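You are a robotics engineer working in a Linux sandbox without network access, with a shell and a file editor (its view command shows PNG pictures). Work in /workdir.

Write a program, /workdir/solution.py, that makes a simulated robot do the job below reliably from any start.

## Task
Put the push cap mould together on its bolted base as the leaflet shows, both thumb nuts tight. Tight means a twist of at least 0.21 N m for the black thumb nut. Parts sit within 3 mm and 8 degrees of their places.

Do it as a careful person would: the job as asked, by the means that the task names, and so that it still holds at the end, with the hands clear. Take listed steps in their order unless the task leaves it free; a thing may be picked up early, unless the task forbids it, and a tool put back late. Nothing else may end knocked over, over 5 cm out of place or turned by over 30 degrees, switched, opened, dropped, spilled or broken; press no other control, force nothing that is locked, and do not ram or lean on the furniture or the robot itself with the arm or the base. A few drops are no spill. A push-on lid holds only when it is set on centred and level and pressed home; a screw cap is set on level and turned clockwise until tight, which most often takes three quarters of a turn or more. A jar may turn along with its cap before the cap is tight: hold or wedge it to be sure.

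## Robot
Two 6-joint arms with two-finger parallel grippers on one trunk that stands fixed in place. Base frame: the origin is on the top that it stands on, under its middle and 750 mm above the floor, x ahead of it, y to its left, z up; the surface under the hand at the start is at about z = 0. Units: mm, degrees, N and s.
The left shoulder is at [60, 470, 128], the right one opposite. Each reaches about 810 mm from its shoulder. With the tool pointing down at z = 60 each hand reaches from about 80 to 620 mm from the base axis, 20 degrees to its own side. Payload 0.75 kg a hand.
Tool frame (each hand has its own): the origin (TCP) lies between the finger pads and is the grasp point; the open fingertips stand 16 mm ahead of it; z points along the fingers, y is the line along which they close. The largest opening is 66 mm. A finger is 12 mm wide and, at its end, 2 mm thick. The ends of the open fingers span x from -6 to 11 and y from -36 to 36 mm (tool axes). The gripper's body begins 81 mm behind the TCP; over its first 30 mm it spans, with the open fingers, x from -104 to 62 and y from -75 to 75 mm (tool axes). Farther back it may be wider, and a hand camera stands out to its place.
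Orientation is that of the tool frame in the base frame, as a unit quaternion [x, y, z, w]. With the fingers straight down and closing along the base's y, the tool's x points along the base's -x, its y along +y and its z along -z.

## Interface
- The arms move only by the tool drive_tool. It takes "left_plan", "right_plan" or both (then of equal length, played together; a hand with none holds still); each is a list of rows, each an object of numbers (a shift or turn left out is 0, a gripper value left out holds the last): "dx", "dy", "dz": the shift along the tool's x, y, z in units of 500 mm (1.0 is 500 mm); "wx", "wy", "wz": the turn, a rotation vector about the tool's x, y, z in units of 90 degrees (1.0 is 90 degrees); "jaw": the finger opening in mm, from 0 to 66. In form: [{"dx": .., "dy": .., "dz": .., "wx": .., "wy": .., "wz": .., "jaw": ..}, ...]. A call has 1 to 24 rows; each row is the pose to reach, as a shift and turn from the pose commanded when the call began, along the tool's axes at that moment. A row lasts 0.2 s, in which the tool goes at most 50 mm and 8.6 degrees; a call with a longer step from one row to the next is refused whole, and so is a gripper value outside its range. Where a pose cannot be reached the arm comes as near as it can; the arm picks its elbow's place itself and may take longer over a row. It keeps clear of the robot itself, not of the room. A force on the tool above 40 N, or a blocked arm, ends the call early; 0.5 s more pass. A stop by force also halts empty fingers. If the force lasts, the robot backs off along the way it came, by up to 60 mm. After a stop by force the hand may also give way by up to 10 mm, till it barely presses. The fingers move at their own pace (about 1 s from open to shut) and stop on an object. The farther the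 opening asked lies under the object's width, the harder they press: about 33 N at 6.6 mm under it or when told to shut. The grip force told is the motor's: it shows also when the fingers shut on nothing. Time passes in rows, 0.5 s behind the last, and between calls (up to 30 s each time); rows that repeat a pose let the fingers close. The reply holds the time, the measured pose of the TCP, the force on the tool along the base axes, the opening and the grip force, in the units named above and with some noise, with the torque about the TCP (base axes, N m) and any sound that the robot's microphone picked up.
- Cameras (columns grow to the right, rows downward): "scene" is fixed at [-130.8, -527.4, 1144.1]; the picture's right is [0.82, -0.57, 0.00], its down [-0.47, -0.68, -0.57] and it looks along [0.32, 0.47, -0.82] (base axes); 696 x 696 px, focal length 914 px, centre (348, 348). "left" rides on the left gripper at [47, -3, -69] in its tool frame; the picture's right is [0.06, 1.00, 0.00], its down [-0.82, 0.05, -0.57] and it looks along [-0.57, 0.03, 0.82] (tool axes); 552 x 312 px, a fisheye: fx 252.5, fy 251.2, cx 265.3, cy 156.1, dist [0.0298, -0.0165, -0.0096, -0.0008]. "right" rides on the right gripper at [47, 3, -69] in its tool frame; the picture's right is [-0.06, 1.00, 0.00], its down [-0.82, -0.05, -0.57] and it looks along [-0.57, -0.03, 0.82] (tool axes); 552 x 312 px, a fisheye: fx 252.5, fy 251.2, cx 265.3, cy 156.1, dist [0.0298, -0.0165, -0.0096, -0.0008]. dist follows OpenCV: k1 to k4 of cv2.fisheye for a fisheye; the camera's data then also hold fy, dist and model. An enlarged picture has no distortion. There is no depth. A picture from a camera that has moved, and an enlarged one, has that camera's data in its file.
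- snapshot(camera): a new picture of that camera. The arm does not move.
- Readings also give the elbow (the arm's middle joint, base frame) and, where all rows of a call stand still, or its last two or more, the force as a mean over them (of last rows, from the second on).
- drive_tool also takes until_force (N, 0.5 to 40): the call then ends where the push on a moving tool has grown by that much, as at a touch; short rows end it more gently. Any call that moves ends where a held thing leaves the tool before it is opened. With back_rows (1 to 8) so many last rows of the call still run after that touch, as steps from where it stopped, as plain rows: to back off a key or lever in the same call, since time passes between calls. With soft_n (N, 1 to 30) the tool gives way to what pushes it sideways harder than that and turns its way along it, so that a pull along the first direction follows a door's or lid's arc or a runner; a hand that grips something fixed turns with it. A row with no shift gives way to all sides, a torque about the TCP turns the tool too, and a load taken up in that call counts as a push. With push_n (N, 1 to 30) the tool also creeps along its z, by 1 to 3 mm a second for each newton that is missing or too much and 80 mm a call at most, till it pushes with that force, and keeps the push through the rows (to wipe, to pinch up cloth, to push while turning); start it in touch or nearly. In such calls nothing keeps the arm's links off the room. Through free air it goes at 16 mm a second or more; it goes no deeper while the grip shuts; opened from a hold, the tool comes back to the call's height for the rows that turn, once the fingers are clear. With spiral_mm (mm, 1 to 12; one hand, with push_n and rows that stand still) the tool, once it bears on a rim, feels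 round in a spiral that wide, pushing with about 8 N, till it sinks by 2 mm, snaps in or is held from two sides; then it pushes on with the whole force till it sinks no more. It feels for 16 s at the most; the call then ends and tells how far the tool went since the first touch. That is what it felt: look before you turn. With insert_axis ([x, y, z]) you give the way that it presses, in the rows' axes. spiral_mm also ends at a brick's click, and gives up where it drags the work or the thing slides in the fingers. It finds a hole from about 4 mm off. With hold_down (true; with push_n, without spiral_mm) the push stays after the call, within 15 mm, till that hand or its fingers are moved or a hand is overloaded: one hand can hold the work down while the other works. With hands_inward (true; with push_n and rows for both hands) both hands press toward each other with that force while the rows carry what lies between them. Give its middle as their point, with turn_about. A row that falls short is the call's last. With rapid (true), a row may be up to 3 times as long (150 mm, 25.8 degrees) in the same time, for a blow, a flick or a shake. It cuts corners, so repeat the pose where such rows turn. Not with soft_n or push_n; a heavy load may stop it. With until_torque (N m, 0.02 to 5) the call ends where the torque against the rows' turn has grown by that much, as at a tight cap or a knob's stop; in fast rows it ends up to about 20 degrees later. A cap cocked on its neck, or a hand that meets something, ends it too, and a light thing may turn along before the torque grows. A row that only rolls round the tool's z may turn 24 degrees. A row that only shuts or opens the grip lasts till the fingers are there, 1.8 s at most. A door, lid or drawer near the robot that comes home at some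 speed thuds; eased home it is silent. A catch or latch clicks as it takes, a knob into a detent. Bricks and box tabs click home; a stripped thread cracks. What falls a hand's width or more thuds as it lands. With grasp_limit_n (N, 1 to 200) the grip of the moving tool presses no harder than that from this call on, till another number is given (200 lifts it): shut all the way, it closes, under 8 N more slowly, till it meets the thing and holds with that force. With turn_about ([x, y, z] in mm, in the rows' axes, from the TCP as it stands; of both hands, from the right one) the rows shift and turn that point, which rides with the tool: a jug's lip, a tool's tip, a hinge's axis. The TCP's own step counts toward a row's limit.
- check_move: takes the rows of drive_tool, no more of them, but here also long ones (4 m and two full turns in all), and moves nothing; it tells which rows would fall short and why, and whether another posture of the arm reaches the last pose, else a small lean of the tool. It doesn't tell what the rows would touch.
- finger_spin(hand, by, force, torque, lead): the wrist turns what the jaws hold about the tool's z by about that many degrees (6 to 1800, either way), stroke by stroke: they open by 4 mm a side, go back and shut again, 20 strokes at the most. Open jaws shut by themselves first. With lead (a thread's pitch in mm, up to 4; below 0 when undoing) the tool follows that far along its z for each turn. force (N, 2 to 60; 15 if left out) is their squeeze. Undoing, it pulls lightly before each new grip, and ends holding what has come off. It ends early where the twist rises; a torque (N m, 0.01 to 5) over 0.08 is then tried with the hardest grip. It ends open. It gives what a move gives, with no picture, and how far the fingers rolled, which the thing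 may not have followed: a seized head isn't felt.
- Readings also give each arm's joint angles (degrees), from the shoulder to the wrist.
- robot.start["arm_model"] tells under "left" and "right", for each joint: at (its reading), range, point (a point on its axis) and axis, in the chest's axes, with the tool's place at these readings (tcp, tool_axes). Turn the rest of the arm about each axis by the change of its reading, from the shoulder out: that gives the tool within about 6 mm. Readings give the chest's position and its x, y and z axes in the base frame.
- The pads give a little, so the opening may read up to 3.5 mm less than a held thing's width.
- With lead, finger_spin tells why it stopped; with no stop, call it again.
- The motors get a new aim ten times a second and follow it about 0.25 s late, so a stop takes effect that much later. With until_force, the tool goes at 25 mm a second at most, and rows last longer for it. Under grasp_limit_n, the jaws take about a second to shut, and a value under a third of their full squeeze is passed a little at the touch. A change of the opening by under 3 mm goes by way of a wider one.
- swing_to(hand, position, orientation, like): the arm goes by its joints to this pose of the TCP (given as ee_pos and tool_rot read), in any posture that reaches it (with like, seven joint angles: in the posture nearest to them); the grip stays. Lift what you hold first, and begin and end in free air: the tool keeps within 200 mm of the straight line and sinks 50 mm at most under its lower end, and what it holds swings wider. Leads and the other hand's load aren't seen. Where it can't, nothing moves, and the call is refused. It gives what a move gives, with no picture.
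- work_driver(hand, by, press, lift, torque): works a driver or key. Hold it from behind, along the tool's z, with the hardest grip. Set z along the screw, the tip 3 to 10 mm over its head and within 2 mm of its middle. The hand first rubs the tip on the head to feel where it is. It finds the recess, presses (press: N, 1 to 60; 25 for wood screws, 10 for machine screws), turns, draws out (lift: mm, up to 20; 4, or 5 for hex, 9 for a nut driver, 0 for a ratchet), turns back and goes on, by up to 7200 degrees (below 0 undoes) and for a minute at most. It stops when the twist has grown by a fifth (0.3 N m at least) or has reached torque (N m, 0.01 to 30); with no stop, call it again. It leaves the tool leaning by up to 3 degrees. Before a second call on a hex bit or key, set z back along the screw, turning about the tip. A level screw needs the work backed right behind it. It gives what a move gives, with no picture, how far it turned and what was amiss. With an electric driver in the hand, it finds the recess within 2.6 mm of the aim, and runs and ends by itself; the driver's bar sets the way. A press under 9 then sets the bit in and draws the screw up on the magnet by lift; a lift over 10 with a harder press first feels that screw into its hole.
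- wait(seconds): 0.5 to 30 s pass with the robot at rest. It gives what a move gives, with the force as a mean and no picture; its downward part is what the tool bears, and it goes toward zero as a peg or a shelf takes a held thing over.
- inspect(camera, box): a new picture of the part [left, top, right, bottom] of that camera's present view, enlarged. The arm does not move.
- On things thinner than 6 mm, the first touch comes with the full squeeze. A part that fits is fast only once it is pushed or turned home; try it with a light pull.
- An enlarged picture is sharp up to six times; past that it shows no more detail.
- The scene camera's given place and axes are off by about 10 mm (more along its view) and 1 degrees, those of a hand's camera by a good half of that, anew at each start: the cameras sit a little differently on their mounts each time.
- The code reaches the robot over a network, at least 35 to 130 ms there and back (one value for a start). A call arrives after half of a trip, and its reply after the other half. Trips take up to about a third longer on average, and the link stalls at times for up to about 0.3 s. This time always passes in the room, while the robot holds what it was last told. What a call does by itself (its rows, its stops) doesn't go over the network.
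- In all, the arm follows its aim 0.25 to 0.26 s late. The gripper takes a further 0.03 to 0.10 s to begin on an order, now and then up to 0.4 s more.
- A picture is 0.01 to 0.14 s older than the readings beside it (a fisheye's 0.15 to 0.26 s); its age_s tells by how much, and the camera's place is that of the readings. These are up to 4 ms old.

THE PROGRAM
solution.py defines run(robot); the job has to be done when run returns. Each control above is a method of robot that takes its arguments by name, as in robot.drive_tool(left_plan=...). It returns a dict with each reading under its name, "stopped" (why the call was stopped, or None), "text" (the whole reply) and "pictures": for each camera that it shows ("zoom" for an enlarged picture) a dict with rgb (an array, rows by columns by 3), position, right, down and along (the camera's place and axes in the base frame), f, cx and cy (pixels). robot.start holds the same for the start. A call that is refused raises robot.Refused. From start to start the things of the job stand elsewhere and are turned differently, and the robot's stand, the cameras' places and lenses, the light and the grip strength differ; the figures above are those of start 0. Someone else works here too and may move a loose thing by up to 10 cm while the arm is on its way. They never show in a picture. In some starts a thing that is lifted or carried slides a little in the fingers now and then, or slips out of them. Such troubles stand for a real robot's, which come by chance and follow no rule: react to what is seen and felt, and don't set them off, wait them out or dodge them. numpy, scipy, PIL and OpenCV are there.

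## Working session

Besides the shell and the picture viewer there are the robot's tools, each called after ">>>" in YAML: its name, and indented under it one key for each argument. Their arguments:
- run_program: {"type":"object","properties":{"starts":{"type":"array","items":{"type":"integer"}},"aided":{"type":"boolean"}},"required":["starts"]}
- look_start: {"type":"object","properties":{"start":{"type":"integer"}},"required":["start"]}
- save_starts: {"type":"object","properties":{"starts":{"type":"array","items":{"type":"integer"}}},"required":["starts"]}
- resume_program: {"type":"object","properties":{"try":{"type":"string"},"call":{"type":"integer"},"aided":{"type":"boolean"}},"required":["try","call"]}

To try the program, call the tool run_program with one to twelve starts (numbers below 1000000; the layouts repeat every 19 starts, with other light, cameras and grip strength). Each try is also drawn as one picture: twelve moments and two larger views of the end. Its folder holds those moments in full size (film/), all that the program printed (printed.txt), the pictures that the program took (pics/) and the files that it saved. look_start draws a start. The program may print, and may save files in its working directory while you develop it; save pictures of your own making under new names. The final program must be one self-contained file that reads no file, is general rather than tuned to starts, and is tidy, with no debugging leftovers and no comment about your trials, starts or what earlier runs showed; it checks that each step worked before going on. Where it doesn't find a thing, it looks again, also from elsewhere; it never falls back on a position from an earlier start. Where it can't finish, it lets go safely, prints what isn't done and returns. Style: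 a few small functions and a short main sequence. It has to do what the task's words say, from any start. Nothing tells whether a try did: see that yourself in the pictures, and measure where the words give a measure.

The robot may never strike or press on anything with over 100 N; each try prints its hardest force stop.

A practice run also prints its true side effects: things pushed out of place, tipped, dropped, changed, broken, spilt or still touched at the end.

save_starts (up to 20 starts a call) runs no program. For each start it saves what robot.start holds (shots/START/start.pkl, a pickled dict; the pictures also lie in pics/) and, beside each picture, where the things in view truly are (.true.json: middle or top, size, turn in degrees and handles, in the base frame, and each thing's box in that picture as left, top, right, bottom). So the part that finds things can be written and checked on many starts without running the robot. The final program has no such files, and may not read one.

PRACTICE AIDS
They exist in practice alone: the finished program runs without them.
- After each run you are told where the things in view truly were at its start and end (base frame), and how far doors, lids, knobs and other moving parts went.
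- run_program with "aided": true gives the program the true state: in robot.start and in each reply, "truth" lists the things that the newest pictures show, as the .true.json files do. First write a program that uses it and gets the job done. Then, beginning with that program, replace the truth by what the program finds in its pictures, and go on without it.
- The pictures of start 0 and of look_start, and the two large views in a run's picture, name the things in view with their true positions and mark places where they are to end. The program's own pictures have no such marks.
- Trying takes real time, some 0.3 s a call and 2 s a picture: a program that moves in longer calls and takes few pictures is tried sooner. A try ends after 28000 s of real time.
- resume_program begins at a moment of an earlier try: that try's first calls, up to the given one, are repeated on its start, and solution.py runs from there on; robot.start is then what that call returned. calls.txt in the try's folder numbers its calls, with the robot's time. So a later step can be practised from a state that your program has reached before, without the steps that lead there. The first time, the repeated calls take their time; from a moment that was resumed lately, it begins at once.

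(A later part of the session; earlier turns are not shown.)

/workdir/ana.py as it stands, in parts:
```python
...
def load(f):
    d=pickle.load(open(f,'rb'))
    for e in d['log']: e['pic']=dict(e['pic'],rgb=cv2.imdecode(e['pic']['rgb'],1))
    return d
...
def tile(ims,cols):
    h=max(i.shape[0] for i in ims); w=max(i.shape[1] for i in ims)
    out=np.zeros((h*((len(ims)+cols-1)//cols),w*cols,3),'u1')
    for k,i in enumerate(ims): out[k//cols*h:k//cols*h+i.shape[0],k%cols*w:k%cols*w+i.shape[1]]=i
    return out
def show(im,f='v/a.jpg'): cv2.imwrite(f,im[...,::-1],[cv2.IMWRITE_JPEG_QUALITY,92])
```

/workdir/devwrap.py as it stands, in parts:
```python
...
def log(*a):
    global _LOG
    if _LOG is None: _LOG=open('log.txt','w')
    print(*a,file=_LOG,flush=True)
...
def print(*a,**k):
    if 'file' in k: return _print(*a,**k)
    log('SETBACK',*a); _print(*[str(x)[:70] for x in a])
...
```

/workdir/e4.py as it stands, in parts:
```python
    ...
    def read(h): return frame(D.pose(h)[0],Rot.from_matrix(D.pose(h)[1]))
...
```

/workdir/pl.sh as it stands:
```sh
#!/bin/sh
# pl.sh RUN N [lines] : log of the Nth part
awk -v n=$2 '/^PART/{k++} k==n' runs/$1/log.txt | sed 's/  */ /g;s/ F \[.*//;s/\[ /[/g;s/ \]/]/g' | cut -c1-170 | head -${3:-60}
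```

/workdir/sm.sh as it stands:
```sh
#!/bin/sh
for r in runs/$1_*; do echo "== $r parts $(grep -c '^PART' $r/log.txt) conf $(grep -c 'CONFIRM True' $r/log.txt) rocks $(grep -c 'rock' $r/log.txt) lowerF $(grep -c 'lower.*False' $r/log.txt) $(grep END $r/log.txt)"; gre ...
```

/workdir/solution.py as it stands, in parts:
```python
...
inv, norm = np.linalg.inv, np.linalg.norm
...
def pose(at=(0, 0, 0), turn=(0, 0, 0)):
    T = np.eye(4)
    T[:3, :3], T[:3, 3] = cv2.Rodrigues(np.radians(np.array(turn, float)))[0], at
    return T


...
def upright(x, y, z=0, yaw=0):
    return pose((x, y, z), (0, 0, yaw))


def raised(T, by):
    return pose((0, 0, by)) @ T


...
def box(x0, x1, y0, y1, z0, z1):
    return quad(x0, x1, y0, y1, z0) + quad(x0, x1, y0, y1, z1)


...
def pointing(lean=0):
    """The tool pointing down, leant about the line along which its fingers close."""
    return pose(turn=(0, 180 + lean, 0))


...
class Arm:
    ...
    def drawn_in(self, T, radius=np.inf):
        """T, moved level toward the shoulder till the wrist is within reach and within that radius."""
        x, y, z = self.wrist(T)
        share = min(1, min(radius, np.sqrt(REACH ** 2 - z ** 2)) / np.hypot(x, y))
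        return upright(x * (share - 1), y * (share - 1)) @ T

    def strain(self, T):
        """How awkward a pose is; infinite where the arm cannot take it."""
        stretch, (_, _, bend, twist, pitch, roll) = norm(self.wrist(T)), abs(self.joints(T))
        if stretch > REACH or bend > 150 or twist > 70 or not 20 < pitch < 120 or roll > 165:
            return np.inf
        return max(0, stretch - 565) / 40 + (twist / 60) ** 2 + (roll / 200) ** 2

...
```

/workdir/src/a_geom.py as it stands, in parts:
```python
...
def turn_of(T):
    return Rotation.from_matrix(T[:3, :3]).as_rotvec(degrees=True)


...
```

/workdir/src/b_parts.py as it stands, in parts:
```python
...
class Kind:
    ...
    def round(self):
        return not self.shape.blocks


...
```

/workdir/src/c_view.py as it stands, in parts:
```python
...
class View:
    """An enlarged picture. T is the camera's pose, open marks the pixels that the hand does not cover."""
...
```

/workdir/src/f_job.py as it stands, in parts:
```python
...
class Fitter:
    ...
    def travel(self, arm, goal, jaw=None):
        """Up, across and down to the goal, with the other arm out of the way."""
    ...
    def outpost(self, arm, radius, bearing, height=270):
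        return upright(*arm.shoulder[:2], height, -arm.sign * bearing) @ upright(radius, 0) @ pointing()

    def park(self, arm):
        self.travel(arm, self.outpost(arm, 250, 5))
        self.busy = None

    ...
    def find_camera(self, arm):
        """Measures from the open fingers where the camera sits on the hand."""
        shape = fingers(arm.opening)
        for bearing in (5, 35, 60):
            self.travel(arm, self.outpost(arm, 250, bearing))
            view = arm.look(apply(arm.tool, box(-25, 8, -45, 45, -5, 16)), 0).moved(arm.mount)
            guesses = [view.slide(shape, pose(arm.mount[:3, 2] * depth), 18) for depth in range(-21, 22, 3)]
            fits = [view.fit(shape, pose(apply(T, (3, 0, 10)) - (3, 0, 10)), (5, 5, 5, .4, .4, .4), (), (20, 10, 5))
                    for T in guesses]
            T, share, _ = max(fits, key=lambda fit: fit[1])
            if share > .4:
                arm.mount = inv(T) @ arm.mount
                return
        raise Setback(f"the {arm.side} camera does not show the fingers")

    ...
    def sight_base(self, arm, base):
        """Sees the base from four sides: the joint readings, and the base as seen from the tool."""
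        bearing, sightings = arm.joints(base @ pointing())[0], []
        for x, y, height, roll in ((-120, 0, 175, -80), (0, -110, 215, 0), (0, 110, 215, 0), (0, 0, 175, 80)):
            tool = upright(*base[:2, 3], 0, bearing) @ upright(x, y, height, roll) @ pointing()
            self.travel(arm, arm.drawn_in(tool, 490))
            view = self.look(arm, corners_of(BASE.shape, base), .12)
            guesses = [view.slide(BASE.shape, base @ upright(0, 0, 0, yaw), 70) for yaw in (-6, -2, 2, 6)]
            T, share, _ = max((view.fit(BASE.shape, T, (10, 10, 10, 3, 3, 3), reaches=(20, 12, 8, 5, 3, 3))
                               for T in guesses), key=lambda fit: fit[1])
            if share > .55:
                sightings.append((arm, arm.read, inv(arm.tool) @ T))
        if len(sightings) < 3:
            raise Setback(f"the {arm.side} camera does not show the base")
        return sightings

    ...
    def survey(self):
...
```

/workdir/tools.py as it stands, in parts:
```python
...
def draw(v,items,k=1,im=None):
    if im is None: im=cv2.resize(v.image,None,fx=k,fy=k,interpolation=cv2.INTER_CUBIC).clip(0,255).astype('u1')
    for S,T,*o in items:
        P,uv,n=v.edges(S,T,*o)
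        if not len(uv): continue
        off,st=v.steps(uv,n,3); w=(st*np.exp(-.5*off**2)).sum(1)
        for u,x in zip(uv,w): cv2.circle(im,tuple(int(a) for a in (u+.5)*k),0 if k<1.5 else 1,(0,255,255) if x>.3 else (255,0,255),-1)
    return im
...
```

```bash
cd /workdir && ./sm.sh 023 6; cat tools.py ov.py dry.py; du -sh runs; df -h /workdir | tail -1
```

```text
== runs/023_start0 parts 4 conf 3 rocks 0 lowerF 0 END real 200 cpu 19
== runs/023_start1 parts 17 conf 16 rocks 2 lowerF 1 END real 1977 cpu 57
TRUTH [('steel sprue bush', [582.0, -251.0, 16.0], 0)]
TRUTH [('steel sprue bush', [582.0, -251.0, 16.0], 0)]
ValueError: max() iterable argument is empty
SETBACK ERR ValueError('max() iterable argument is empty')
== runs/023_start10 parts 5 conf 4 rocks 0 lowerF 0 END real 295 cpu 20
TRUTH [('black ejector plate', [603.0, 363.0, 6.0], 0)]
TRUTH [('red buffer', [153.0, 358.0, 11.0], 0), ('red buffer', [301.0, 446.0, 11.0], 0)]
TRUTH [('red buffer', [153.0, 358.0, 11.0], 0), ('red buffer', [301.0, 446.0, 11.0], 0)]
TRUTH [('red buffer', [153.0, 358.0, 11.0], 0), ('red buffer', [301.0, 446.0, 11.0], 0)]
TRUTH [('red buffer', [153.0, 358.0, 11.0], 0), ('red buffer', [301.0, 446.0, 11.0], 0)]
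TRUTH [('red buffer', [153.0, 358.0, 11.0], 0), ('red buffer', [301.0, 446.0, 11.0], 0)]
== runs/023_start12 parts 1 conf 0 rocks 0 lowerF 0 END real 155 cpu 11
TRUTH [('black ejector plate', [108.0, 324.0, 6.0], 0)]
TRUTH [('black ejector plate', [108.0, 324.0, 6.0], 0)]
TRUTH [('black ejector plate', [108.0, 324.0, 6.0], 0)]
TRUTH [('black ejector plate', [108.0, 324.0, 6.0], 0)]
TRUTH [('black ejector plate', [108.0, 324.0, 6.0], 0)]
TRUTH [('black ejector plate', [108.0, 324.0, 6.0], 0)]
== runs/023_start13 parts 1 conf 0 rocks 0 lowerF 0 END real 126 cpu 11
TRUTH [('black ejector plate', [192.0, 414.0, 6.0], 0)]
TRUTH [('black ejector plate', [192.0, 414.0, 6.0], 0)]
TRUTH [('black ejector plate', [192.0, 414.0, 6.0], 0)]
TRUTH [('black ejector plate', [192.0, 414.0, 6.0], 0)]
TRUTH [('black ejector plate', [192.0, 414.0, 6.0], 0)]
TRUTH [('black ejector plate', [192.0, 414.0, 6.0], 0)]
== runs/023_start15 parts 1 conf 0 rocks 0 lowerF 0 END real 178 cpu 11
TRUTH [('black ejector plate', [149.0, 156.0, 6.0], 0)]
TRUTH [('black ejector plate', [149.0, 156.0, 6.0], 0)]
TRUTH [('black ejector plate', [149.0, 156.0, 6.0], 0)]
TRUTH [('black ejector plate', [149.0, 156.0, 6.0], 0)]
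TRUTH [('black ejector plate', [149.0, 156.0, 6.0], 0)]
TRUTH [('black ejector plate', [149.0, 156.0, 6.0], 0)]
== runs/023_start16 parts 10 conf 9 rocks 56 lowerF 28 END real 3628 cpu 66
TRUTH [('copper core', [254.0, -27.0, 80.0], 0), ('copper core', [24.0, -182.0, 11.0], 0)]
== runs/023_start17 parts 14 conf 13 rocks 0 lowerF 0 END real 1063 cpu 38
TRUTH [('brass guide bush', [305.0, -14.0, 92.0], 0), ('brass guide bush', [305.0, 114.0, 92.0], 0)]
ValueError: max() iterable argument is empty
SETBACK ERR ValueError('max() iterable argument is empty')
== runs/023_start18 parts 16 conf 15 rocks 3 lowerF 0 END real 2838 cpu 60
TRUTH [('grey spacer', [403.0, -229.0, 22.0], 0), ('grey spacer', [382.0, -53.0, 22.0], 0)]
TRUTH [('black thumb nut', [305.0, -114.0, 112.0], 0)]
ValueError: max() iterable argument is empty
SETBACK ERR ValueError('max() iterable argument is empty')
== runs/023_start2 parts 16 conf 15 rocks 4 lowerF 2 END real 2381 cpu 44
TRUTH [('red buffer', [305.0, 23.0, 49.0], 0), ('red buffer', [272.0, 415.0, 11.0], 0)]
TRUTH [('black thumb nut', [305.0, -14.0, 112.0], 0)]
ValueError: max() iterable argument is empty
SETBACK ERR ValueError('max() iterable argument is empty')
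from ana import *
import glob,time,json
for f in sorted(glob.glob('/workdir/src/*.py')): exec(compile(open(f).read(),f,'exec'))
def draw(v,items,k=1,im=None):
    if im is None: im=cv2.resize(v.image,None,fx=k,fy=k,interpolation=cv2.INTER_CUBIC).clip(0,255).astype('u1')
    for S,T,*o in items:
        P,uv,n=v.edges(S,T,*o)
        if not len(uv): continue
        off,st=v.steps(uv,n,3); w=(st*np.exp(-.5*off**2)).sum(1)
        for u,x in zip(uv,w): cv2.circle(im,tuple(int(a) for a in (u+.5)*k),0 if k<1.5 else 1,(0,255,255) if x>.3 else (255,0,255),-1)
    return im
def readpose(r,h): return frame(r[h+'_ee_pos'],Rot.from_quat(r[h+'_tool_rot']))
def things(T): return T['things'] if isinstance(T,dict) else (T or [])
import os
KINDS={k.name:k for k in (*STEPS,RACK)}
ORDER=[(k,x) for k in STEPS for x in k.seats]
def mould_at(i):
    m=BASE.shape
    for k,x in ORDER[:i]: m=m.joined(k.shape,x,0,k.level)
    return m
def cases(run,tag):
    d=pickle.load(open(f'/workdir/runs/{run}/log.pkl','rb')); f=f'/workdir/data/cases/{run}.pkl'
    for c in pickle.load(open(f,'rb')) if os.path.exists(f) else d.get('cases',[]):
        if c['tag']==tag and c['n']<=len(d['calls']) and 'pic' in d['calls'][c['n']-1][2]:
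            e=d['calls'][c['n']-1][2]; v=View(dict(e['pic'],rgb=cv2.imdecode(e['pic']['rgb'],1)),c['tool']@c['mount']); raw=v; v=v.without(fingers(c['opening']),c['tool'])
            yield dict(c,view=v,raw=raw,truth=things(e.get('truth')),run=run,kind=KINDS.get(c.get('kind')),truth0=things(d['start'].get('truth')))
def runs(*pre): return sorted(r for r in os.listdir('/workdir/runs') if r.startswith(pre))
# ov.py RUN cols size call... : pictures of these calls with the fits drawn in
import sys,os
from ana import *
d=pickle.load(open(f'runs/{sys.argv[1]}/log.pkl','rb')); ims=[]; size=int(sys.argv[3]); k=size/552
if os.path.exists('v/a.jpg'): os.remove('v/a.jpg')
for a in sys.argv[4:]:
    if '_' in a: d=pickle.load(open(f'runs/{a}/log.pkl','rb')); continue
    n=int(a); im=cv2.resize(cv2.imdecode(d['calls'][n-1][2]['pic']['rgb'],1),(size,size),interpolation=cv2.INTER_CUBIC if k>1 else cv2.INTER_AREA)
    for (m,(uv,nn),q),c in zip([f for f in d['fits'] if f[0]==n][-4:],((0,255,255),(255,0,255),(255,255,0),(255,128,0))):
        for u in uv: cv2.circle(im,tuple(int(x) for x in (u+.5)*k),0 if k<1.3 else 1,c,-1)
    cv2.putText(im,a,(5,18),0,.6,(255,255,0),1); ims.append(im)
show(tile(ims,int(sys.argv[2])))
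import sys,os,json,glob
for f in sorted(glob.glob('/workdir/src/*.py'))+['/workdir/devwrap.py']: exec(compile(open(f).read(),f,'exec'))
os.makedirs('/tmp/dry',exist_ok=True); os.chdir('/tmp/dry')
def layout(s):
    T={}
    for f in glob.glob(f'/workdir/shots/{s}/pics/*.true.json'):
        for t in _things(json.load(open(f))): T[tuple(t['centre'])]=t
    return list(T.values())
OFF={4:(-100,0),5:(-50,0),9:(-150,-50),11:(0,50),13:(0,50),16:(-50,-50),18:(0,-100)}
class Fake:
    class Refused(Exception): pass
    def __init__(s,n):
        s.start=pickle.load(open(f'/workdir/shots/{n}/start.pkl','rb')); s.start['truth']=layout(n); s.r={k:v for k,v in s.start.items() if k!='pictures'}; s.r['text']=''
        s.a={h:Arm(s,h) for h in('left','right')}
    def drive_tool(s,**kw):
        for h,a in s.a.items():
            if h+'_plan' not in kw: continue
            A=a.aim; assert len(kw[h+'_plan'])<=24
            for row in kw[h+'_plan']:
                x=np.array([row[k] for k in("dx","dy","dz","wx","wy","wz")]); T=A@pose(x[:3]*500,x[3:]*90); g=gap(T,a.aim)
                assert norm(g[:3])<50 and norm(g[3:])<8.6,g
                a.aim=T; q=a.joints(T)
                if norm(a.wrist(T))>600 or abs(q[5])>174 or q[4]>126: print('LIMIT',q,norm(a.wrist(T)))
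                c=q-a.lead(q)*1.2; a.read=np.clip(a.read,c-a.slack*1.2,c+a.slack*1.2); s.r['time_s']+=.2
                if 'jaw' in row: s.r[h+'_opening']=row['jaw'] or Fake.width-2
            T=a.place(a.read); s.r[h+'_ee_pos']=(T[:3,3]+np.random.randn(3)*.1).round(1); s.r[h+'_tool_rot']=Rotation.from_matrix(T[:3,:3]).as_quat().round(3)
        s.r['time_s']+=.6; return dict(s.r)
    def inspect(s,camera,box):
        assert 0<=box[0]<box[2]<=552 and 0<=box[1]<box[3]<=312; log('box',box)
        return dict(pictures=dict(zoom=dict(rgb=np.zeros((20,20,3),'u1'),f=400,cx=10,cy=10)))
View.fit=lambda v,s,g,*a,**k:(g,1,np.eye(6)); View.slide=lambda v,s,T,*a:T; View.proof=lambda *a:1; View.agreement=lambda *a:np.ones(9)
wrap(Fitter,'pick',before=lambda f,t,s:setattr(Fake,'width',t.kind.width))
def _plan(r,f,t,*a): print(t.kind.name.split()[-1][:3],r[0].arm.side[0]+'%d'%round(np.degrees(np.arcsin(r[0].grip[2,0]))),'%.1f'%r[0].cost,'>'*bool(r[1]),end='; ')
wrap(Fitter,'plan',_plan)
if __name__=='__main__':
  for n in map(int,sys.argv[1:]):
    P=Proxy(Fake(n)); f=Fitter(P); o=np.array(OFF.get(n,(0,0))); b=f.bench; print('\nS',n,end=' ')
    f.park(f.arms[1]); [f.sweep(a) for a in f.arms]; f.calibrate(upright(*(o+(305,50)),0,90))
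    P.truth0=[t for t in P.truth0 if 'pin' not in t['name']]+[dict(name='ejector pin',centre=[480+o[0],y+o[1],39],foot_top_z=[4,73],yaw=0) for y in(-150,-200)]; P.calls=[]; truth_stock(f,[])
    g=b.ground[...,:2]-o; b.bright=b.covered=(g[...,0]>540)&(abs(g[...,1]-70)<210); b.bare=~b.bright&(g[...,0]>0)
    Fitter.screw=lambda f,arm,*a:0
    for k,x in ORDER:
        try:
            if any(t.kind is k for t in b.things): f.fit_part(k,x)
            else: b.mould=b.mould.joined(k.shape,x,0,k.level)
        except Setback as e: print('SETBACK',e)
    print('calls',P.n,'t',round(P.last['time_s']),'cpu',round(_time.process_time()))
1.2G	runs
/dev/vda        252G  2.7G   79G   4% /
```

View /workdir/start0/pics/000_scene.png

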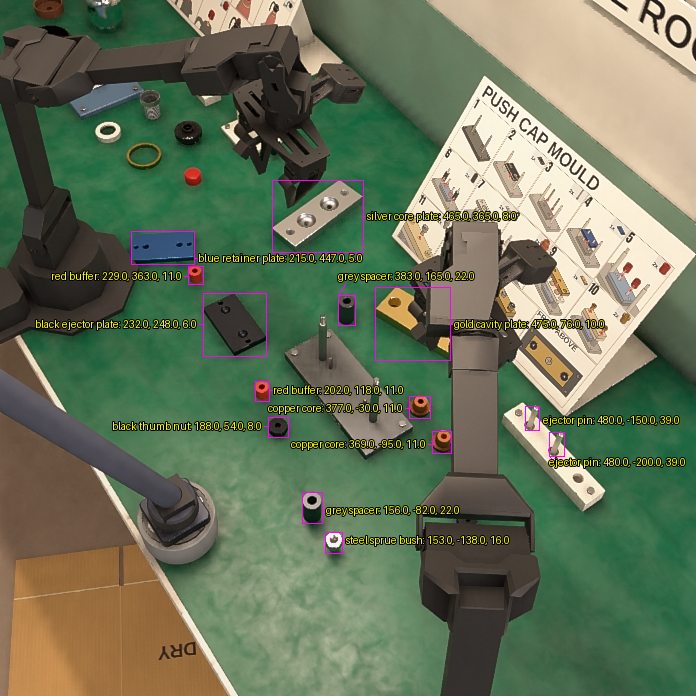

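```bash
cd /workdir && ./pl.sh 023_start12 1 16; grep TEXT runs/023_start12/log.txt | head -2; echo; ./pl.sh 023_start13 1 14; grep TEXT runs/023_start13/log.txt | head -2; echo;  ./pl.sh 023_start10 5 14;  grep TEXT runs/023_start10/log.txt | head -2; echo; ./pl.sh 023_start15 1 24
```

```text
PART black ejector plate 0 call 53 real 78 cpu 9 [0.34 0.47 0.32 0.03 0.04 0.31] [0.34 0.53 0.38 0.01 0.04 0.34]
PLAN black ejector plate [108. 324. 0.] left c0.5 lean-0 None
 #55 t92 l p45 [101.4 314.8 88.1] err [-1.5 1.7 -0.9 0.3 -0. -0.4]
 #56 look f529 | black ejecto [108.0, 324.0, 6.0] y-115.0 t0
 fit 0.76 [108.2 321.9 1.2] d [-0.06 0.13 0.78 0.43 -0.1 -0.01]
 #57 t94 l p15 [103.5 309.6 34.8] err [0.4 -1.3 -0.3 -0.2 -0.1 0.4]
 #58 drive_tool TEXT left hand out of reach, approached as far as the arm can: row 2 (row 2: the arm would meet the robot's body; short by 4.0 mm and 0.0 degrees)
SETBACK the left arm fell short
 #59 jaws 65.9 -> 65.9 0.0 [103.6 310.3 29.2]
 #61 t101 l p45 [311.4 448.1 265.7] err [2.3 -0.1 -4.3 0.3 0.7 -0.4]
 #62 snapshot TEXT taken
TRUTH [('black ejector plate', [108.0, 324.0, 6.0], 0)]
PLAN black ejector plate [108. 324. 0.] left c0.5 lean-0 None
 #64 t106 l p45 [103.4 315.6 90.2] err [0.5 2.5 1.2 0. 0.2 0.]
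 #65 look f534 | black ejecto [108.0, 324.0, 6.0] y-115.0 t0
 fit 0.75 [108.3 322.4 1.3] d [-0.37 0.28 0.99 0.53 -0.13 0.17]
  #58 drive_tool TEXT left hand out of reach, approached as far as the arm can: row 2 (row 2: the arm would meet the robot's body; short by 4.0 mm and 0.0 degrees)
  #62 snapshot TEXT taken

PART black ejector plate 0 call 53 real 76 cpu 9 [0.3 0.49 0.42 0.04 0.06 0.28] [0.3 0.59 0.38 0.03 0.05 0.24]
PLAN black ejector plate [231. 354. 0.] left c0.6 lean-0 None
 #54 t89 l p45 [240.8 359.3 87.2] err [-1.2 0.6 -1.8 0.1 0.1 0.1]
 #55 look f570
 fit 0.14 [225.9 362.8 0.2] d [-0.53 1.45 -0.04 0.03 -0.02 -3.77]
SETBACK the black ejector plate is not where it was
 #56 jaws 65.8 -> 65.8 0.1 [240.6 359.4 87.1]
 #57 t92 l p45 [307.1 447.8 268.9] err [-2. -0.4 -1.1 -0.2 -0.1 0.3]
 #58 snapshot TEXT taken
TRUTH [('black ejector plate', [192.0, 414.0, 6.0], 0)]
PLAN black ejector plate [192. 414. 0.] left c0.5 lean-0 None
 #59 t95 l p45 [204.5 417.5 89.] err [1.2 -0.4 -0. 0.3 0.1 -0.1]
 #60 look f569 | black ejecto [192.0, 414.0, 6.0] y19.0 t0
 fit 0.65 [192.9 416.5 1.] d [-0.13 -0.05 0.38 0.13 -0.62 0.41]
  #58 snapshot TEXT taken
  #61 drive_tool TEXT left hand out of reach, approached as far as the arm can: row 3 (row 3: the arm would meet the robot's body; short by 3.0 mm and 0.0 degrees)

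PART red buffer -27 call 169 real 237 cpu 17 [0.25 0.68 0.34 0.02 0.06 0.19] [0.28 0.55 0.31 0.03 0.05 0.26]
PLAN red buffer [153. 358. 0.] left c0.0 lean-0 None
 #170 t275 l p45 [154.7 355.8 77.8] err [-0.4 -0.1 -1.2 0.3 0.3 0.7]
 #171 look f1137 | red buffer [153.0, 358.0, 11.0] y-75.0 t0
 fit 0.78 [155.7 362.1 -0.9] d [0.15 -0.41 -0.92 -0.04 -0.26 -0.01]
 #172 t277 l p15 [157.4 360.2 43.1] err [-0.4 0.2 0.1 -0. 0.3 -0.5]
 #173 drive_tool TEXT left hand out of reach, approached as far as the arm can: row 2 (row 2: the arm would meet the robot's body; short by 3.0 mm and 0.0 degrees)
SETBACK the left arm fell short
 #174 jaws 34.3 -> 34.3 0.0 [157.8 359.8 36.9]
 #175 t282 l p45 [306.2 451.7 266.1] err [-2.8 3.5 -3.9 0.3 0.4 0.2]
 #176 snapshot TEXT taken
TRUTH [('red buffer', [153.0, 358.0, 11.0], 0), ('red buffer', [301.0, 446.0, 11.0], 0)]
PLAN red buffer [153. 358. 0.] left c0.0 lean-0 None
 #177 t286 l p45 [154. 353.6 81.] err [-1.1 -2.3 2. 0. 0.2 -0.]
  #63 snapshot TEXT taken
  #173 drive_tool TEXT left hand out of reach, approached as far as the arm can: row 2 (row 2: the arm would meet the robot's body; short by 3.0 mm and 0.0 degrees)

PART black ejector plate 0 call 53 real 87 cpu 9 [0.3 0.52 0.31 0.03 0.04 0.24] [0.28 0.52 0.34 0.03 0.09 0.24]
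PLAN black ejector plate [149. 156. 0.] left c0.5 lean-0 None
 #54 t94 l p45 [149.7 143.6 88.7] err [-0.1 -0.4 -0.3 -0.4 -0.1 0.1]
 #55 look f528 | black ejecto [149.0, 156.0, 6.0] y-86.0 t0
 fit 0.64 [155.7 164.6 1.7] d [0.29 2.55 2.59 -0.64 -0.1 -1.03]
 #56 t96 l p15 [156.2 152.5 36.5] err [-0.3 -0.4 0.7 0.2 0.1 -0.1]
 #57 t98 l p8 [157.4 152.7 21.6] err [0.9 -0.2 -0.7 0.1 0.1 0.2]
 crept [0.9 -0.14 1.27] [0.14 0.11 0.19]
 #58 jaws 0 -> 0.2 23.3 [157.6 153.1 21.1]
SETBACK the fingers missed the black ejector plate
 #59 jaws 30 -> 30.1 0.0 [157.5 154.1 19.8]
 #60 t105 l p45 [307.7 447.7 267.3] err [-1.4 -0.5 -2.7 0.3 -0.3 -0.3]
 #61 snapshot TEXT taken
TRUTH [('black ejector plate', [149.0, 156.0, 6.0], 0)]
PLAN black ejector plate [149. 156. 0.] left c0.5 lean-0 None
 #62 t110 l p45 [150.4 143.9 91.4] err [0.6 -0.2 2.4 -0.1 0.2 0.3]
 #63 look f531 | black ejecto [149.0, 156.0, 6.0] y-86.0 t0
 fit 0.64 [155.9 164.6 1.9] d [0.31 2.65 2.78 -0.67 -0.07 -1.02]
 #64 t112 l p15 [157.4 150.9 35.4] err [0.8 -1.9 -0.6 0.2 0.1 0.3]
 #65 t113 l p15 [157.1 152.8 36.6] err [0.5 0. 0.5 -0.2 -0.2 -0.5]
 #66 t115 l p8 [156.9 153.5 21.8] err [0.3 0.7 -0.7 0.2 0.1 0.2]
 crept [0.25 0.71 1.26] [0.16 0.09 0.23]
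 #67 jaws 0 -> 0.0 25.4 [156.7 153.6 21.3]
SETBACK the fingers missed the black ejector plate
```

```bash
cd /workdir && for r in runs/02[23]_*; do echo -n "$r "; grep CAL $r/log.txt | sed 's/array//g;s/  */ /g;s/\[ /[/g' | cut -c1-260; done; head -70 runs/023_start15/log.txt | grep -v " p45 " | cut -c1-150 | head -40
```

```text
runs/022_start10 CAL (([-0.99, 0.21, -0.2 , 4.33, -0.57, 1.11]), ([48.26, -8.2 , -76.11])) (([0.92, 0.93, -1.8 , -1.58, -1.22, 1.04]), ([50.3 , -0.13, -69.62])) [309.6 54.21] 90.62463254743174 rms [0.36 0.51 0.67 0.24 0.14 0.09]
runs/022_start12 CAL (([1.02, -0.3 , 0.05, -3.03, -0.08, -3.52]), ([43.59, 2.02, -59.89])) (([-0.23, 0.2 , -0.48, -0.14, 0.76, -0.99]), ([41.1 , 0.39, -60. ])) [306.14 48.98] 90.12655566362479 rms [0.47 0.73 0.44 0.24 0.13 0.06]
runs/022_start13 CAL (([0.03, 0.07, -0.71, 2.55, 1.03, -0.39]), ([57.54, -7.24, -73.45])) (([0.43, 1.01, -1.86, -0.46, -0.91, -2.15]), ([44.64, -1.7 , -59.14])) [308.51 104.35] 90.60575384047907 rms [0.43 0.7 0.37 0.26 0.21 0.05]
runs/022_start14 CAL (([1.01, -0.04, -0.51, -2.41, 0.99, 1.77]), ([43.75, 4.72, -64.92])) (([0.79, 0.26, -0.72, -2.43, -0.04, -1.27]), ([41.73, 5.77, -62.41])) [305.6 49.08] 90.43284803747676 rms [0.34 0.75 0.44 0.3 0.18 0.09]
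runs/022_start8 CAL (([0.65, -0.41, -0.14, -3.17, -0.95, -1.1 ]), ([42.03, 3.06, -62.74])) (([-0.38, -0.23, 0.39, -0.66, 0.63, -3.94]), ([52.09, 3.47, -66.91])) [306.32 46.2 ] 89.7390051942736 rms [0.42 0.68 0.6 0.2 0.2 0.08]
runs/022_start9 CAL (([-0.29, 0.25, 0.1 , 2.16, 0.74, 0.54]), ([47.97, -1.71, -72.19])) (([-0.11, -0.03, -0.74, 2.44, -1.17, 1.39]), ([39.09, 7.5 , -64.01])) [156.08 2.91] 90.70113858660063 rms [0.65 0.52 0.83 0.21 0.37 0.06]
runs/023_start0 CAL (([-0. , -0.05, -0.22, 1.41, 1.98, -0.73]), ([43.45, -4.4 , -66.85])) (([0.56, 0.67, -1.42, -1.01, 0.85, 1.91]), ([36.66, 1.37, -61.79])) [302.28 53.51] 90.47204692507788 rms [0.23 0.55 0.31 0.21 0.11 0.08]
runs/023_start1 CAL (([-1.49, 0.2 , -0.63, 1.79, -1.45, 1.79]), ([48.38, 1.66, -69.29])) (([0.68, 0.47, -0.44, -4.25, 1.86, -1.57]), ([46.47, 8.9 , -70.23])) [305.33 45.84] 89.31871429155709 rms [0.39 0.66 0.76 0.3 0.13 0.1 ]
runs/023_start10 CAL (([-0.97, -0.04, 0.2 , 4.36, -0.83, 1.11]), ([48.26, -8.2 , -76.11])) (([0.89, 0.98, -1.89, -1.55, -1.23, 1.01]), ([50.29, -0.14, -69.62])) [309.71 54.82] 90.64775060337232 rms [0.5 0.51 0.9 0.33 0.28 0.08]
runs/023_start12 CAL (([0.89, -0.24, -0.04, -3.07, -0.12, -3.65]), ([43.59, 2.02, -59.89])) (([-0.2 , -0.11, 0. , -0.12, 0.57, -0.97]), ([41.11, 0.4 , -59.99])) [305.49 48.02] 90.12254380066719 rms [0.37 0.51 0.53 0.18 0.14 0.06]
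runs/023_start13 CAL (([0.01, -0.04, -0.58, 2.48, 0.99, -0.53]), ([57.53, -7.23, -73.46])) (([0.44, 0.87, -1.58, -0.44, -1.1 , -2.21]), ([44.63, -1.7 , -59.15])) [308.06 104.37] 90.75900943518302 rms [0.34 0.76 0.44 0.32 0.2 0.08]
runs/023_start15 CAL (([1.74, 0.04, 2.1 , -2.97, -4.33, 1.1 ]), ([40.93, 2.24, -61.88])) (([-0.95, 0.14, -0.54, 2.44, -1.95, -0.1 ]), ([53.92, 5.63, -69.63])) [314.58 52.72] 90.16396038331337 rms [1.69 3.47 0.5 0.19 0.17 0.09]
runs/023_start16 CAL (([1.49, -0.12, 0.05, -4.93, 0.04, 0.48]), ([48.06, -2.78, -68.41])) (([0.78, 0.09, 0.17, -2.94, 0.47, -1.06]), ([52.74, 5.58, -74.61])) [253.88 -3.46] 89.82832151653298 rms [0.22 0.64 1.21 0.19 0.22 0.09]
runs/023_start17 CAL (([-0.72, -0.09, 0.23, 1.33, -0.55, -2. ]), ([45.73, -2.2 , -67.12])) (([-0.24, 0.25, -0.71, -0.19, 1.56, -3.49]), ([42.14, 6.15, -65.22])) [303.35 50.15] 89.93264859076145 rms [0.3 0.48 0.47 0.23 0.13 0.08]
runs/023_start18 CAL (([-0.97, 0.03, 0.5 , 3.54, 1.33, -0.66]), ([46.03, -7.14, -69.68])) (([-0.15, -0.1 , -0.13, 1.54, 0.44, -4.59]), ([37.18, 5.13, -58.23])) [300.8 -46.44] 90.44499149389868 rms [0.45 0.5 0.74 0.31 0.5 0.06]
runs/023_start2 CAL (([1.3 , -0.67, 0.12, -2.09, 1.33, -1.56]), ([55.38, -11.11, -69.03])) (([-0.27, -0.19, -0.12, 0.97, -0.45, 1.74]), ([44.5 , 3.08, -66.16])) [304.64 51.72] 90.51533052330602 rms [0.46 0.36 0.42 0.23 0.19 0.09]
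  #3 look f454
  #5 look f455
  #7 look f455
  #9 look f455
  #11 look f455
  #13 look f455
  #15 look f455
  #17 look f455
  #20 look f456
  #22 look f464
  #24 look f464
  #26 look f464
  #28 look f464
  #30 look f464
  #32 look f464
  #34 look f464
  #36 look f434
  #38 look f530
  #40 look f544
  #42 look f452
sightings 4
  #47 look f417
  #49 look f474
  #51 look f508
  #53 look f457
sightings 4
CAL (array([ 1.74,  0.04,  2.1 , -2.97, -4.33,  1.1 ]), array([ 40.93,   2.24, -61.88])) (array([-0.95,  0.14, -0.54,  2.44, -1.95, -0.1 ]), array([ 5
stock 17
PART black ejector plate 0 call 53 real 87 cpu 9 [0.3  0.52 0.31 0.03 0.04 0.24] [0.28 0.52 0.34 0.03 0.09 0.24]
PLAN black ejector plate [149. 156.   0.] left c0.5 lean-0 None
  #55 look f528 | black ejecto [149.0, 156.0, 6.0] y-86.0 t0
    fit 0.64 [155.7 164.6   1.7] d [ 0.29  2.55  2.59 -0.64 -0.1  -1.03]
  #56 t96 l p15 [156.2 152.5  36.5] err [-0.3 -0.4  0.7  0.2  0.1 -0.1] F [-0.8, -0.6, 3.6] o 66.4
  #57 t98 l p8 [157.4 152.7  21.6] err [ 0.9 -0.2 -0.7  0.1  0.1  0.2] F [-0.9, -0.6, 4.0] o 66.4
  crept [ 0.9  -0.14  1.27] [0.14 0.11 0.19]
  #58 jaws 0 -> 0.2 23.3 [157.6 153.1  21.1]
SETBACK the fingers missed the black ejector plate
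  #59 jaws 30 -> 30.1 0.0 [157.5 154.1  19.8]
  #61 snapshot TEXT taken
TRUTH [('black ejector plate', [149.0, 156.0, 6.0], 0)]
```

```bash
cd /workdir && python3 ov.py 023_start15 4 380 36 38 40 42 47 49 51 53; cat replay.py; cat ana.py
```

```text
# replay.py RUN... : runs solution.py (dev build) against logged replies; stores the cases in data/cases
import sys,os,pickle,cv2,importlib,numpy as np
sys.path.insert(0,'/workdir'); os.makedirs('/tmp/rp',exist_ok=True); os.makedirs('/workdir/data/cases',exist_ok=True); os.chdir('/tmp/rp')
import solution
class R:
    class Refused(Exception): pass
    def __init__(s,d): s.start=d['start']; s.calls=list(d['calls'])
    def __getattr__(s,name):
        def call(**kw):
            n,k,e=s.calls.pop(0); assert n==name,(n,name)
            if 'pic' in e: e=dict(e,pictures=dict(zoom=dict(e['pic'],rgb=cv2.imdecode(e['pic']['rgb'],1))))
            return e
        return call
for r in sys.argv[1:]:
    importlib.reload(solution); d=pickle.load(open(f'/workdir/runs/{r}/log.pkl','rb')); solution.run(R(d))
    pickle.dump(solution._CASES,open(f'/workdir/data/cases/{r}.pkl','wb')); print(r,solution.Proxy.it.n,len(d['calls']),len(solution._CASES))
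import pickle, numpy as np, cv2
from scipy.spatial.transform import Rotation as Rot
np.set_printoptions(precision=2, suppress=True, linewidth=200)
def load(f):
    d=pickle.load(open(f,'rb'))
    for e in d['log']: e['pic']=dict(e['pic'],rgb=cv2.imdecode(e['pic']['rgb'],1))
    return d
def proj(c,P):
    d=np.asarray(P,float)-c['position']; z=d@c['along']
    return np.stack([c['cx']+c['f']*(d@c['right'])/z,c['cy']+c['f']*(d@c['down'])/z],-1)-.5
def rect(c,o,ex,ey,w,h,s,grid=10):
    u,v=np.meshgrid((np.arange(int(w*s))+.5)/s-w/2,(np.arange(int(h*s))+.5)/s-h/2)
    P=np.array(o)+u[...,None]*ex+v[...,None]*ey
    m=proj(c,P).astype('f4'); im=cv2.remap(c['rgb'],m,None,cv2.INTER_CUBIC)
    if grid:
        for a in np.arange(-300,300,grid):
            for b in np.arange(-300,300,grid):
                cv2.circle(im,(int((a+w/2)*s),int((b+h/2)*s)),2 if a==0 or b==0 else 1,(255,0,255),-1)
    return im
def tile(ims,cols):
    h=max(i.shape[0] for i in ims); w=max(i.shape[1] for i in ims)
    out=np.zeros((h*((len(ims)+cols-1)//cols),w*cols,3),'u1')
    for k,i in enumerate(ims): out[k//cols*h:k//cols*h+i.shape[0],k%cols*w:k%cols*w+i.shape[1]]=i
    return out
def show(im,f='v/a.jpg'): cv2.imwrite(f,im[...,::-1],[cv2.IMWRITE_JPEG_QUALITY,92])
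```

View /workdir/v/a.jpg

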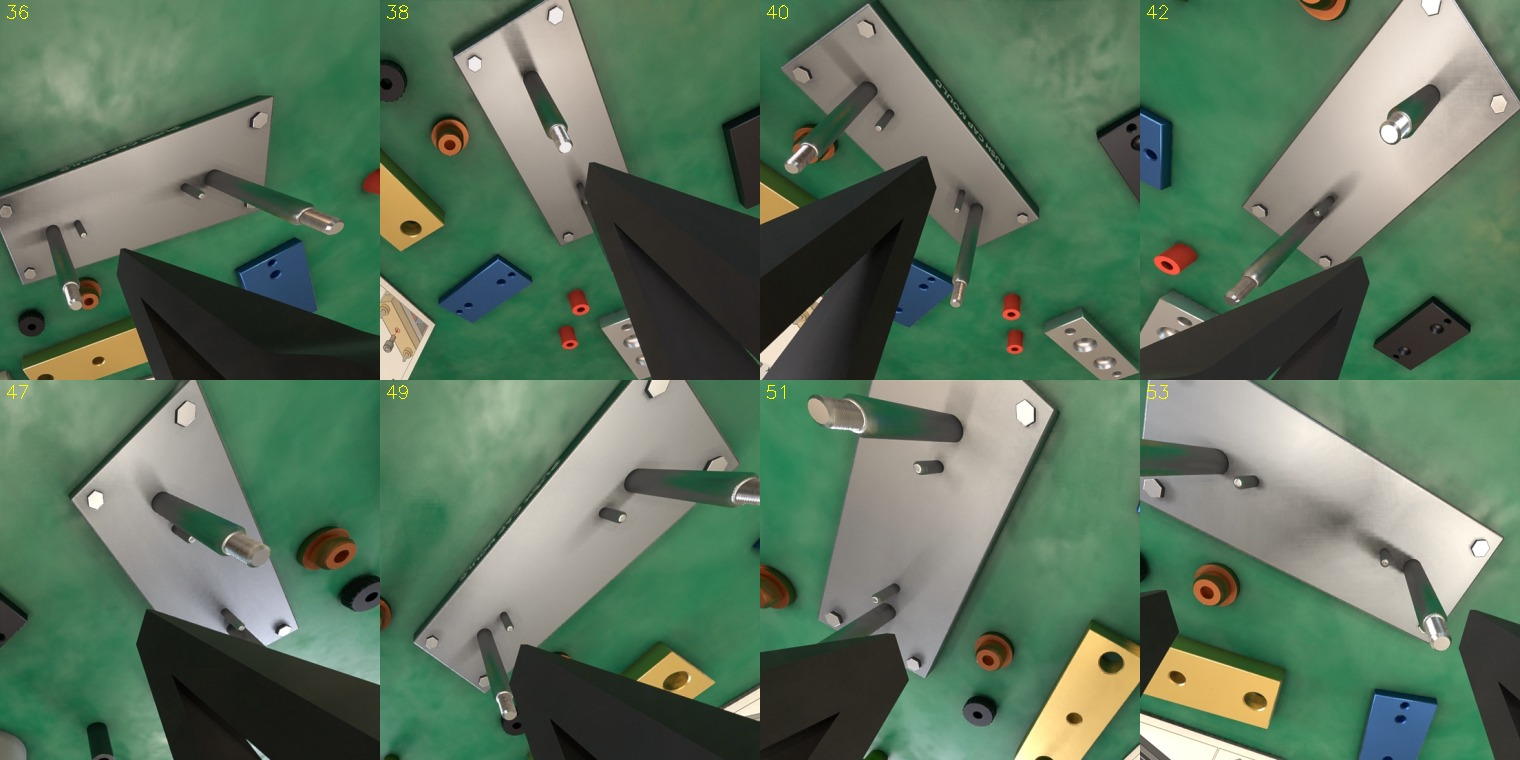

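```bash
cd /workdir && cat > t14.py <<'E'
# replays survey of a run offline with the current sources
import sys
from tools import *
class R:
    class Refused(Exception): pass
    def __init__(s,d): s.start=d['start']; s.calls=list(d['calls']); s.n=0
    def __getattr__(s,name):
        def call(**kw):
            n,k,e=s.calls.pop(0); assert n==name,(n,name); s.n+=1
            if 'pic' in e: e=dict(e,pictures=dict(zoom=dict(e['pic'],rgb=cv2.imdecode(e['pic']['rgb'],1))))
            return e
        return call
if __name__=='__main__':
  for r in sys.argv[1:]:
    d=pickle.load(open(f'runs/{r}/log.pkl','rb')); f=Fitter(R(d)); ims=[]
    fit=View.fit; last={}
    def g(v,shape,*a,**k):
        x=fit(v,shape,*a,**k)
        if x[1]>last.get(f.robot.n,(0,0,0,0))[3]: last[f.robot.n]=(v,shape,x[0],x[1])
        return x
    View.fit=g; f.survey(); View.fit=fit
    print(r); print(f.residual[12:].reshape(-1,6)*(.7,.7,.7,.3,.3,.15))
    for n,(v,s,T,q) in last.items():
        print(n,round(q,2),T[:3,3],turn_of(T)); ims.append(cv2.resize(draw(v,[(s,T)],1.5),(400,400),interpolation=cv2.INTER_AREA))
    show(tile(ims,4))
E
python3 t14.py 023_start15; grep -E "^  #(3[5-9]|4[0-9]|5[0-3]) " runs/023_start15/log.txt | cut -c1-150
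```

```text
023_start15
[[ 0.21 -0.2   0.36 -0.01  0.14 -0.02]
 [ 0.   -0.03 -1.06  0.16  0.01  0.12]
 [ 0.13 -0.11  0.67 -0.1   0.03 -0.14]
 [-0.35  0.34 -0.11  0.19  0.22  0.05]
 [ 3.44  6.8  -0.42  0.21 -0.15 -0.02]
 [-1.06 -1.5   0.25 -0.07  0.17 -0.12]
 [-2.82  1.53 -0.12  0.07  0.29  0.12]
 [ 0.98 -6.55  0.25 -0.32 -0.06  0.02]]
3 0.42 [ 5.27 -6.15 -6.79] [0.07 0.09 0.38]
20 0.79 [-6.89 -1.91  1.48] [-0.24  0.26 -0.27]
34 0.85 [310.83  74.08   7.69] [ 1.64 -3.38 89.84]
36 0.77 [314.01  35.1   -4.79] [-3.33  1.68 91.  ]
38 0.78 [311.15  32.62  -9.63] [-2.93  2.04 90.75]
40 0.77 [318.98  34.7    1.02] [-3.69  1.01 90.49]
42 0.76 [313.44  35.83  -4.69] [-3.11  1.59 91.01]
47 0.71 [315.16  72.28   5.23] [ 1.77 -3.9  88.7 ]
49 0.75 [313.58  68.7   16.79] [ 0.92 -3.79 89.6 ]
51 0.67 [302.95  71.29   5.66] [ 2.79 -3.04 89.84]
53 0.79 [311.46  60.02   9.87] [ 1.41 -3.48 89.18]
  #35 t54 r p45 [260.8 -36.3 177.9] err [ 0.3 -1.5  2.9  0.   0.   0.4] F [-5.1, -12.8, -4.2] o 66.0
  #36 look f434
  #37 t59 r p45 [341.6 -68.7 215. ] err [-0.4  0.6  0.   0.3 -0.1 -0.3] F [-9.3, -13.4, -6.5] o 66.0
  #38 look f530
  #39 t61 r p45 [179.6   3.  214.8] err [-1.7 -1.7 -0.2 -0.1 -0.1  0.1] F [-3.1, -16.3, -6.4] o 66.0
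  #40 look f544
  #41 t65 r p45 [267.4 -22.2 174.7] err [ 2.4  2.8 -0.3  0.2  0.2 -0.1] F [6.4, 16.2, 3.6] o 66.0
  #42 look f452
  #44 t72 r p45 [ 307.6 -448.3  268.7] err [-1.4 -0.1 -1.3 -0.3  0.1  0.3] F [7.0, 1.3, 4.8] o 66.0
  #46 t77 l p45 [245.7 175.7 174.6] err [-0.8  0.1 -0.4  0.2  0.2 -0. ] F [-5.0, 6.0, -3.0] o 66.4
  #47 look f417
  #48 t81 l p45 [218.8  15.8 217.2] err [ 1.   0.4  2.2 -0.2 -0.1 -0.1] F [-3.9, 13.4, -5.3] o 66.4
  #49 look f474
  #50 t84 l p45 [405.6 131.9 214.3] err [ 1.9 -1.2 -0.7  0.2  0.1  0.4] F [-1.1, 0.2, 1.9] o 66.4
  #51 look f508
  #52 t88 l p45 [308.8  76.8 174.5] err [-1.9  2.6 -0.5  0.1  0.  -0.1] F [7.5, -11.9, 2.8] o 66.4
  #53 look f457
```

View /workdir/v/a.jpg

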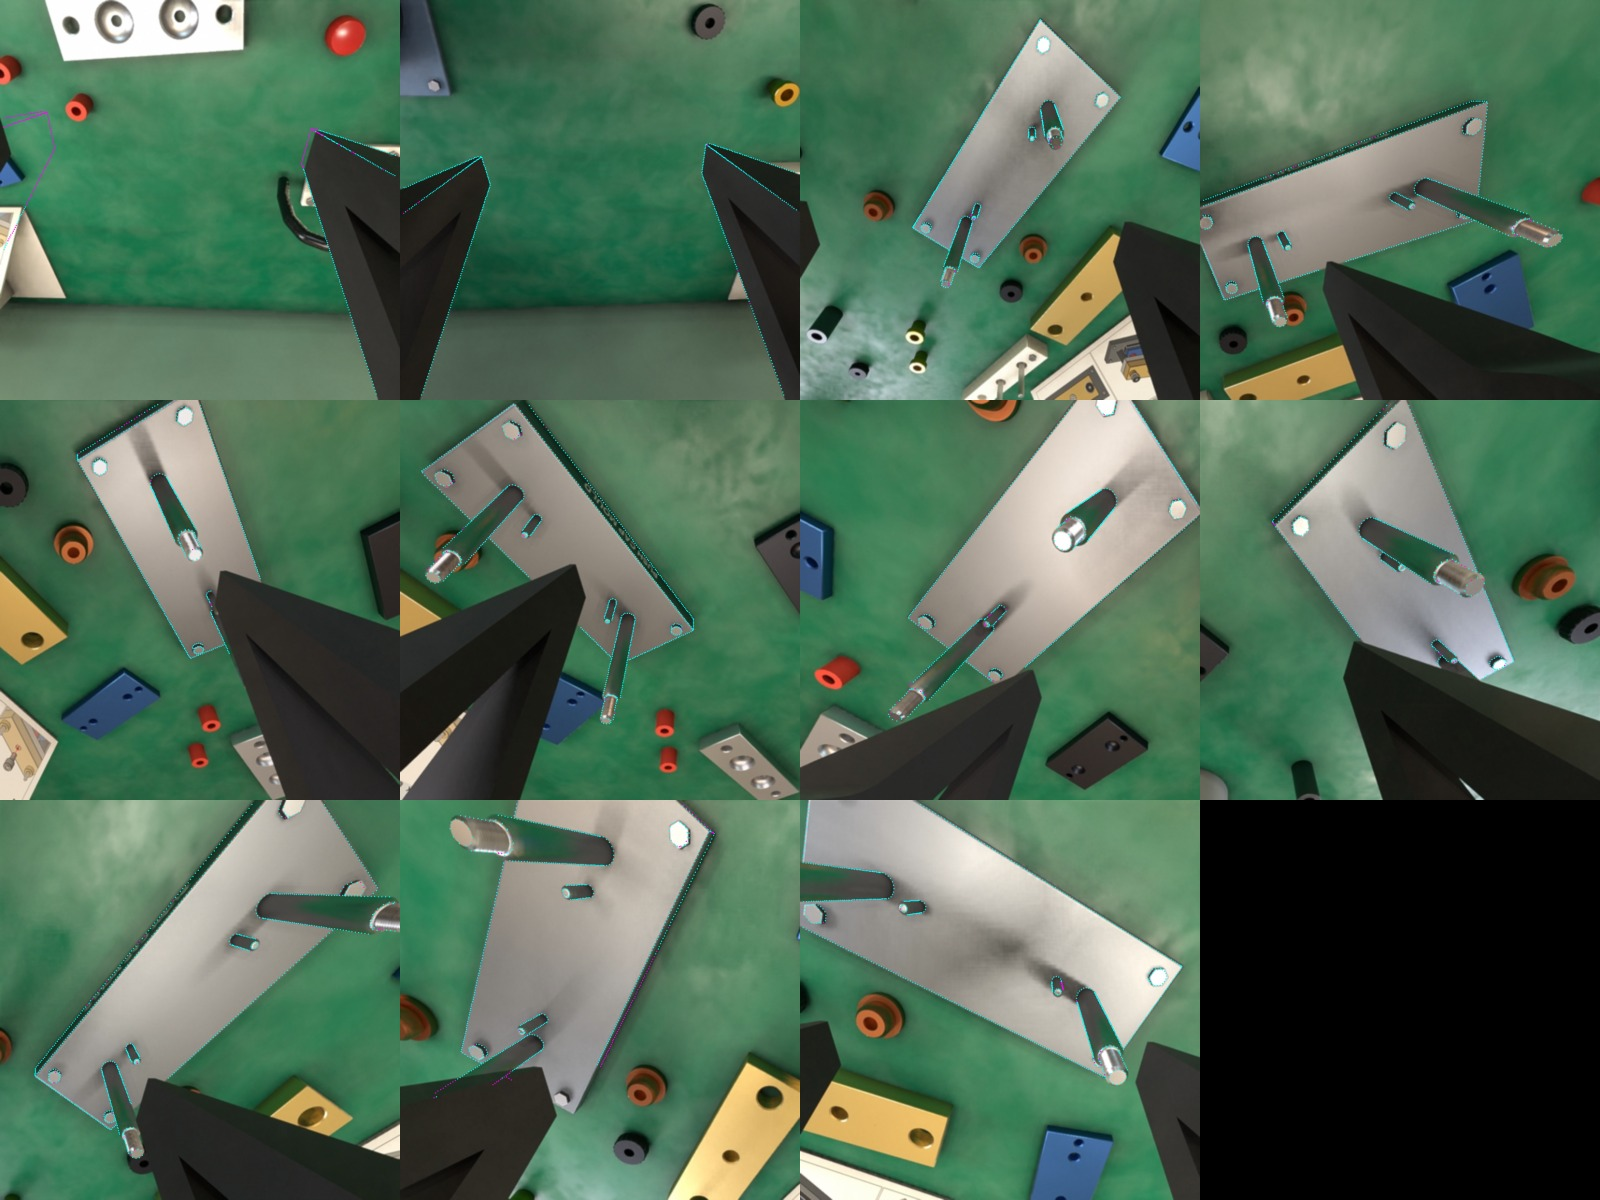

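```bash
cd /workdir && cat > x3.py <<'E'
def run(robot):
    f=Fitter(robot); f.park(f.arms[1]); a=f.arms[0]; f.travel(a,f.outpost(a,300,60)); out=[]
    rng=np.random.default_rng(int(abs(robot.start['left_ee_pos'][0])*10))
    while len(out)<900:
        if len(out)%2: r,b=rng.uniform(100,215),np.radians(rng.uniform(-120,40)); x,y=60+r*np.cos(b),470+r*np.sin(b)
        else: x,y=rng.uniform(-70,170),rng.uniform(-80,190)
        if np.hypot(x,y)<62 or (x<0 and abs(y)<60): continue
        lean=rng.choice([-36,-28,-20,-12,0,0,12,20,28,36]); yaw=rng.uniform(0,360)
        T=upright(x,y,20,yaw)@pointing(lean)
        if a.strain(T)==np.inf or a.strain(raised(T,60))==np.inf: continue
        # come in level, from outside
        d=np.array([x-60,y-470]) if len(out)%2 else np.array([x,y])+(0,40); d=d/norm(d)*130
        way=[a.drawn_in(upright(*d,40)@T),T]
        rows=[np.r_[U[:3,3]/500,turn_of(U)/90].tolist() for U in inv(a.aim)@way]
        try: t=robot.check_move(left_plan=[dict(zip(("dx","dy","dz","wx","wy","wz"),r)) for r in rows])
        except robot.Refused as e: t=dict(text='REFUSED '+str(e))
        out.append((way,lean,yaw,{k:v for k,v in t.items() if k!='pictures'}))
    pickle.dump(out,open('chk.pkl','wb'))
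E
python3 - <<'E'
import re
s=open('/workdir/src/f_job.py').read()
s=s.replace("box(-25, 8, -45, 45, -5, 16)","box(-25, 8, -56, 56, -5, 16)").replace("pose(arm.mount[:3, 2] * depth), 18)","pose(arm.mount[:3, 2] * depth), 22)").replace("if share > .4:\n                arm.mount","if share > .55:\n                arm.mount")
open('/workdir/src/f_job.py','w').write(s)
E
cat src/*.py > solution.py; echo "import pickle" >> solution.py; cat x3.py >> solution.py; python3 -c "import solution"
```

```text
(no output)
```

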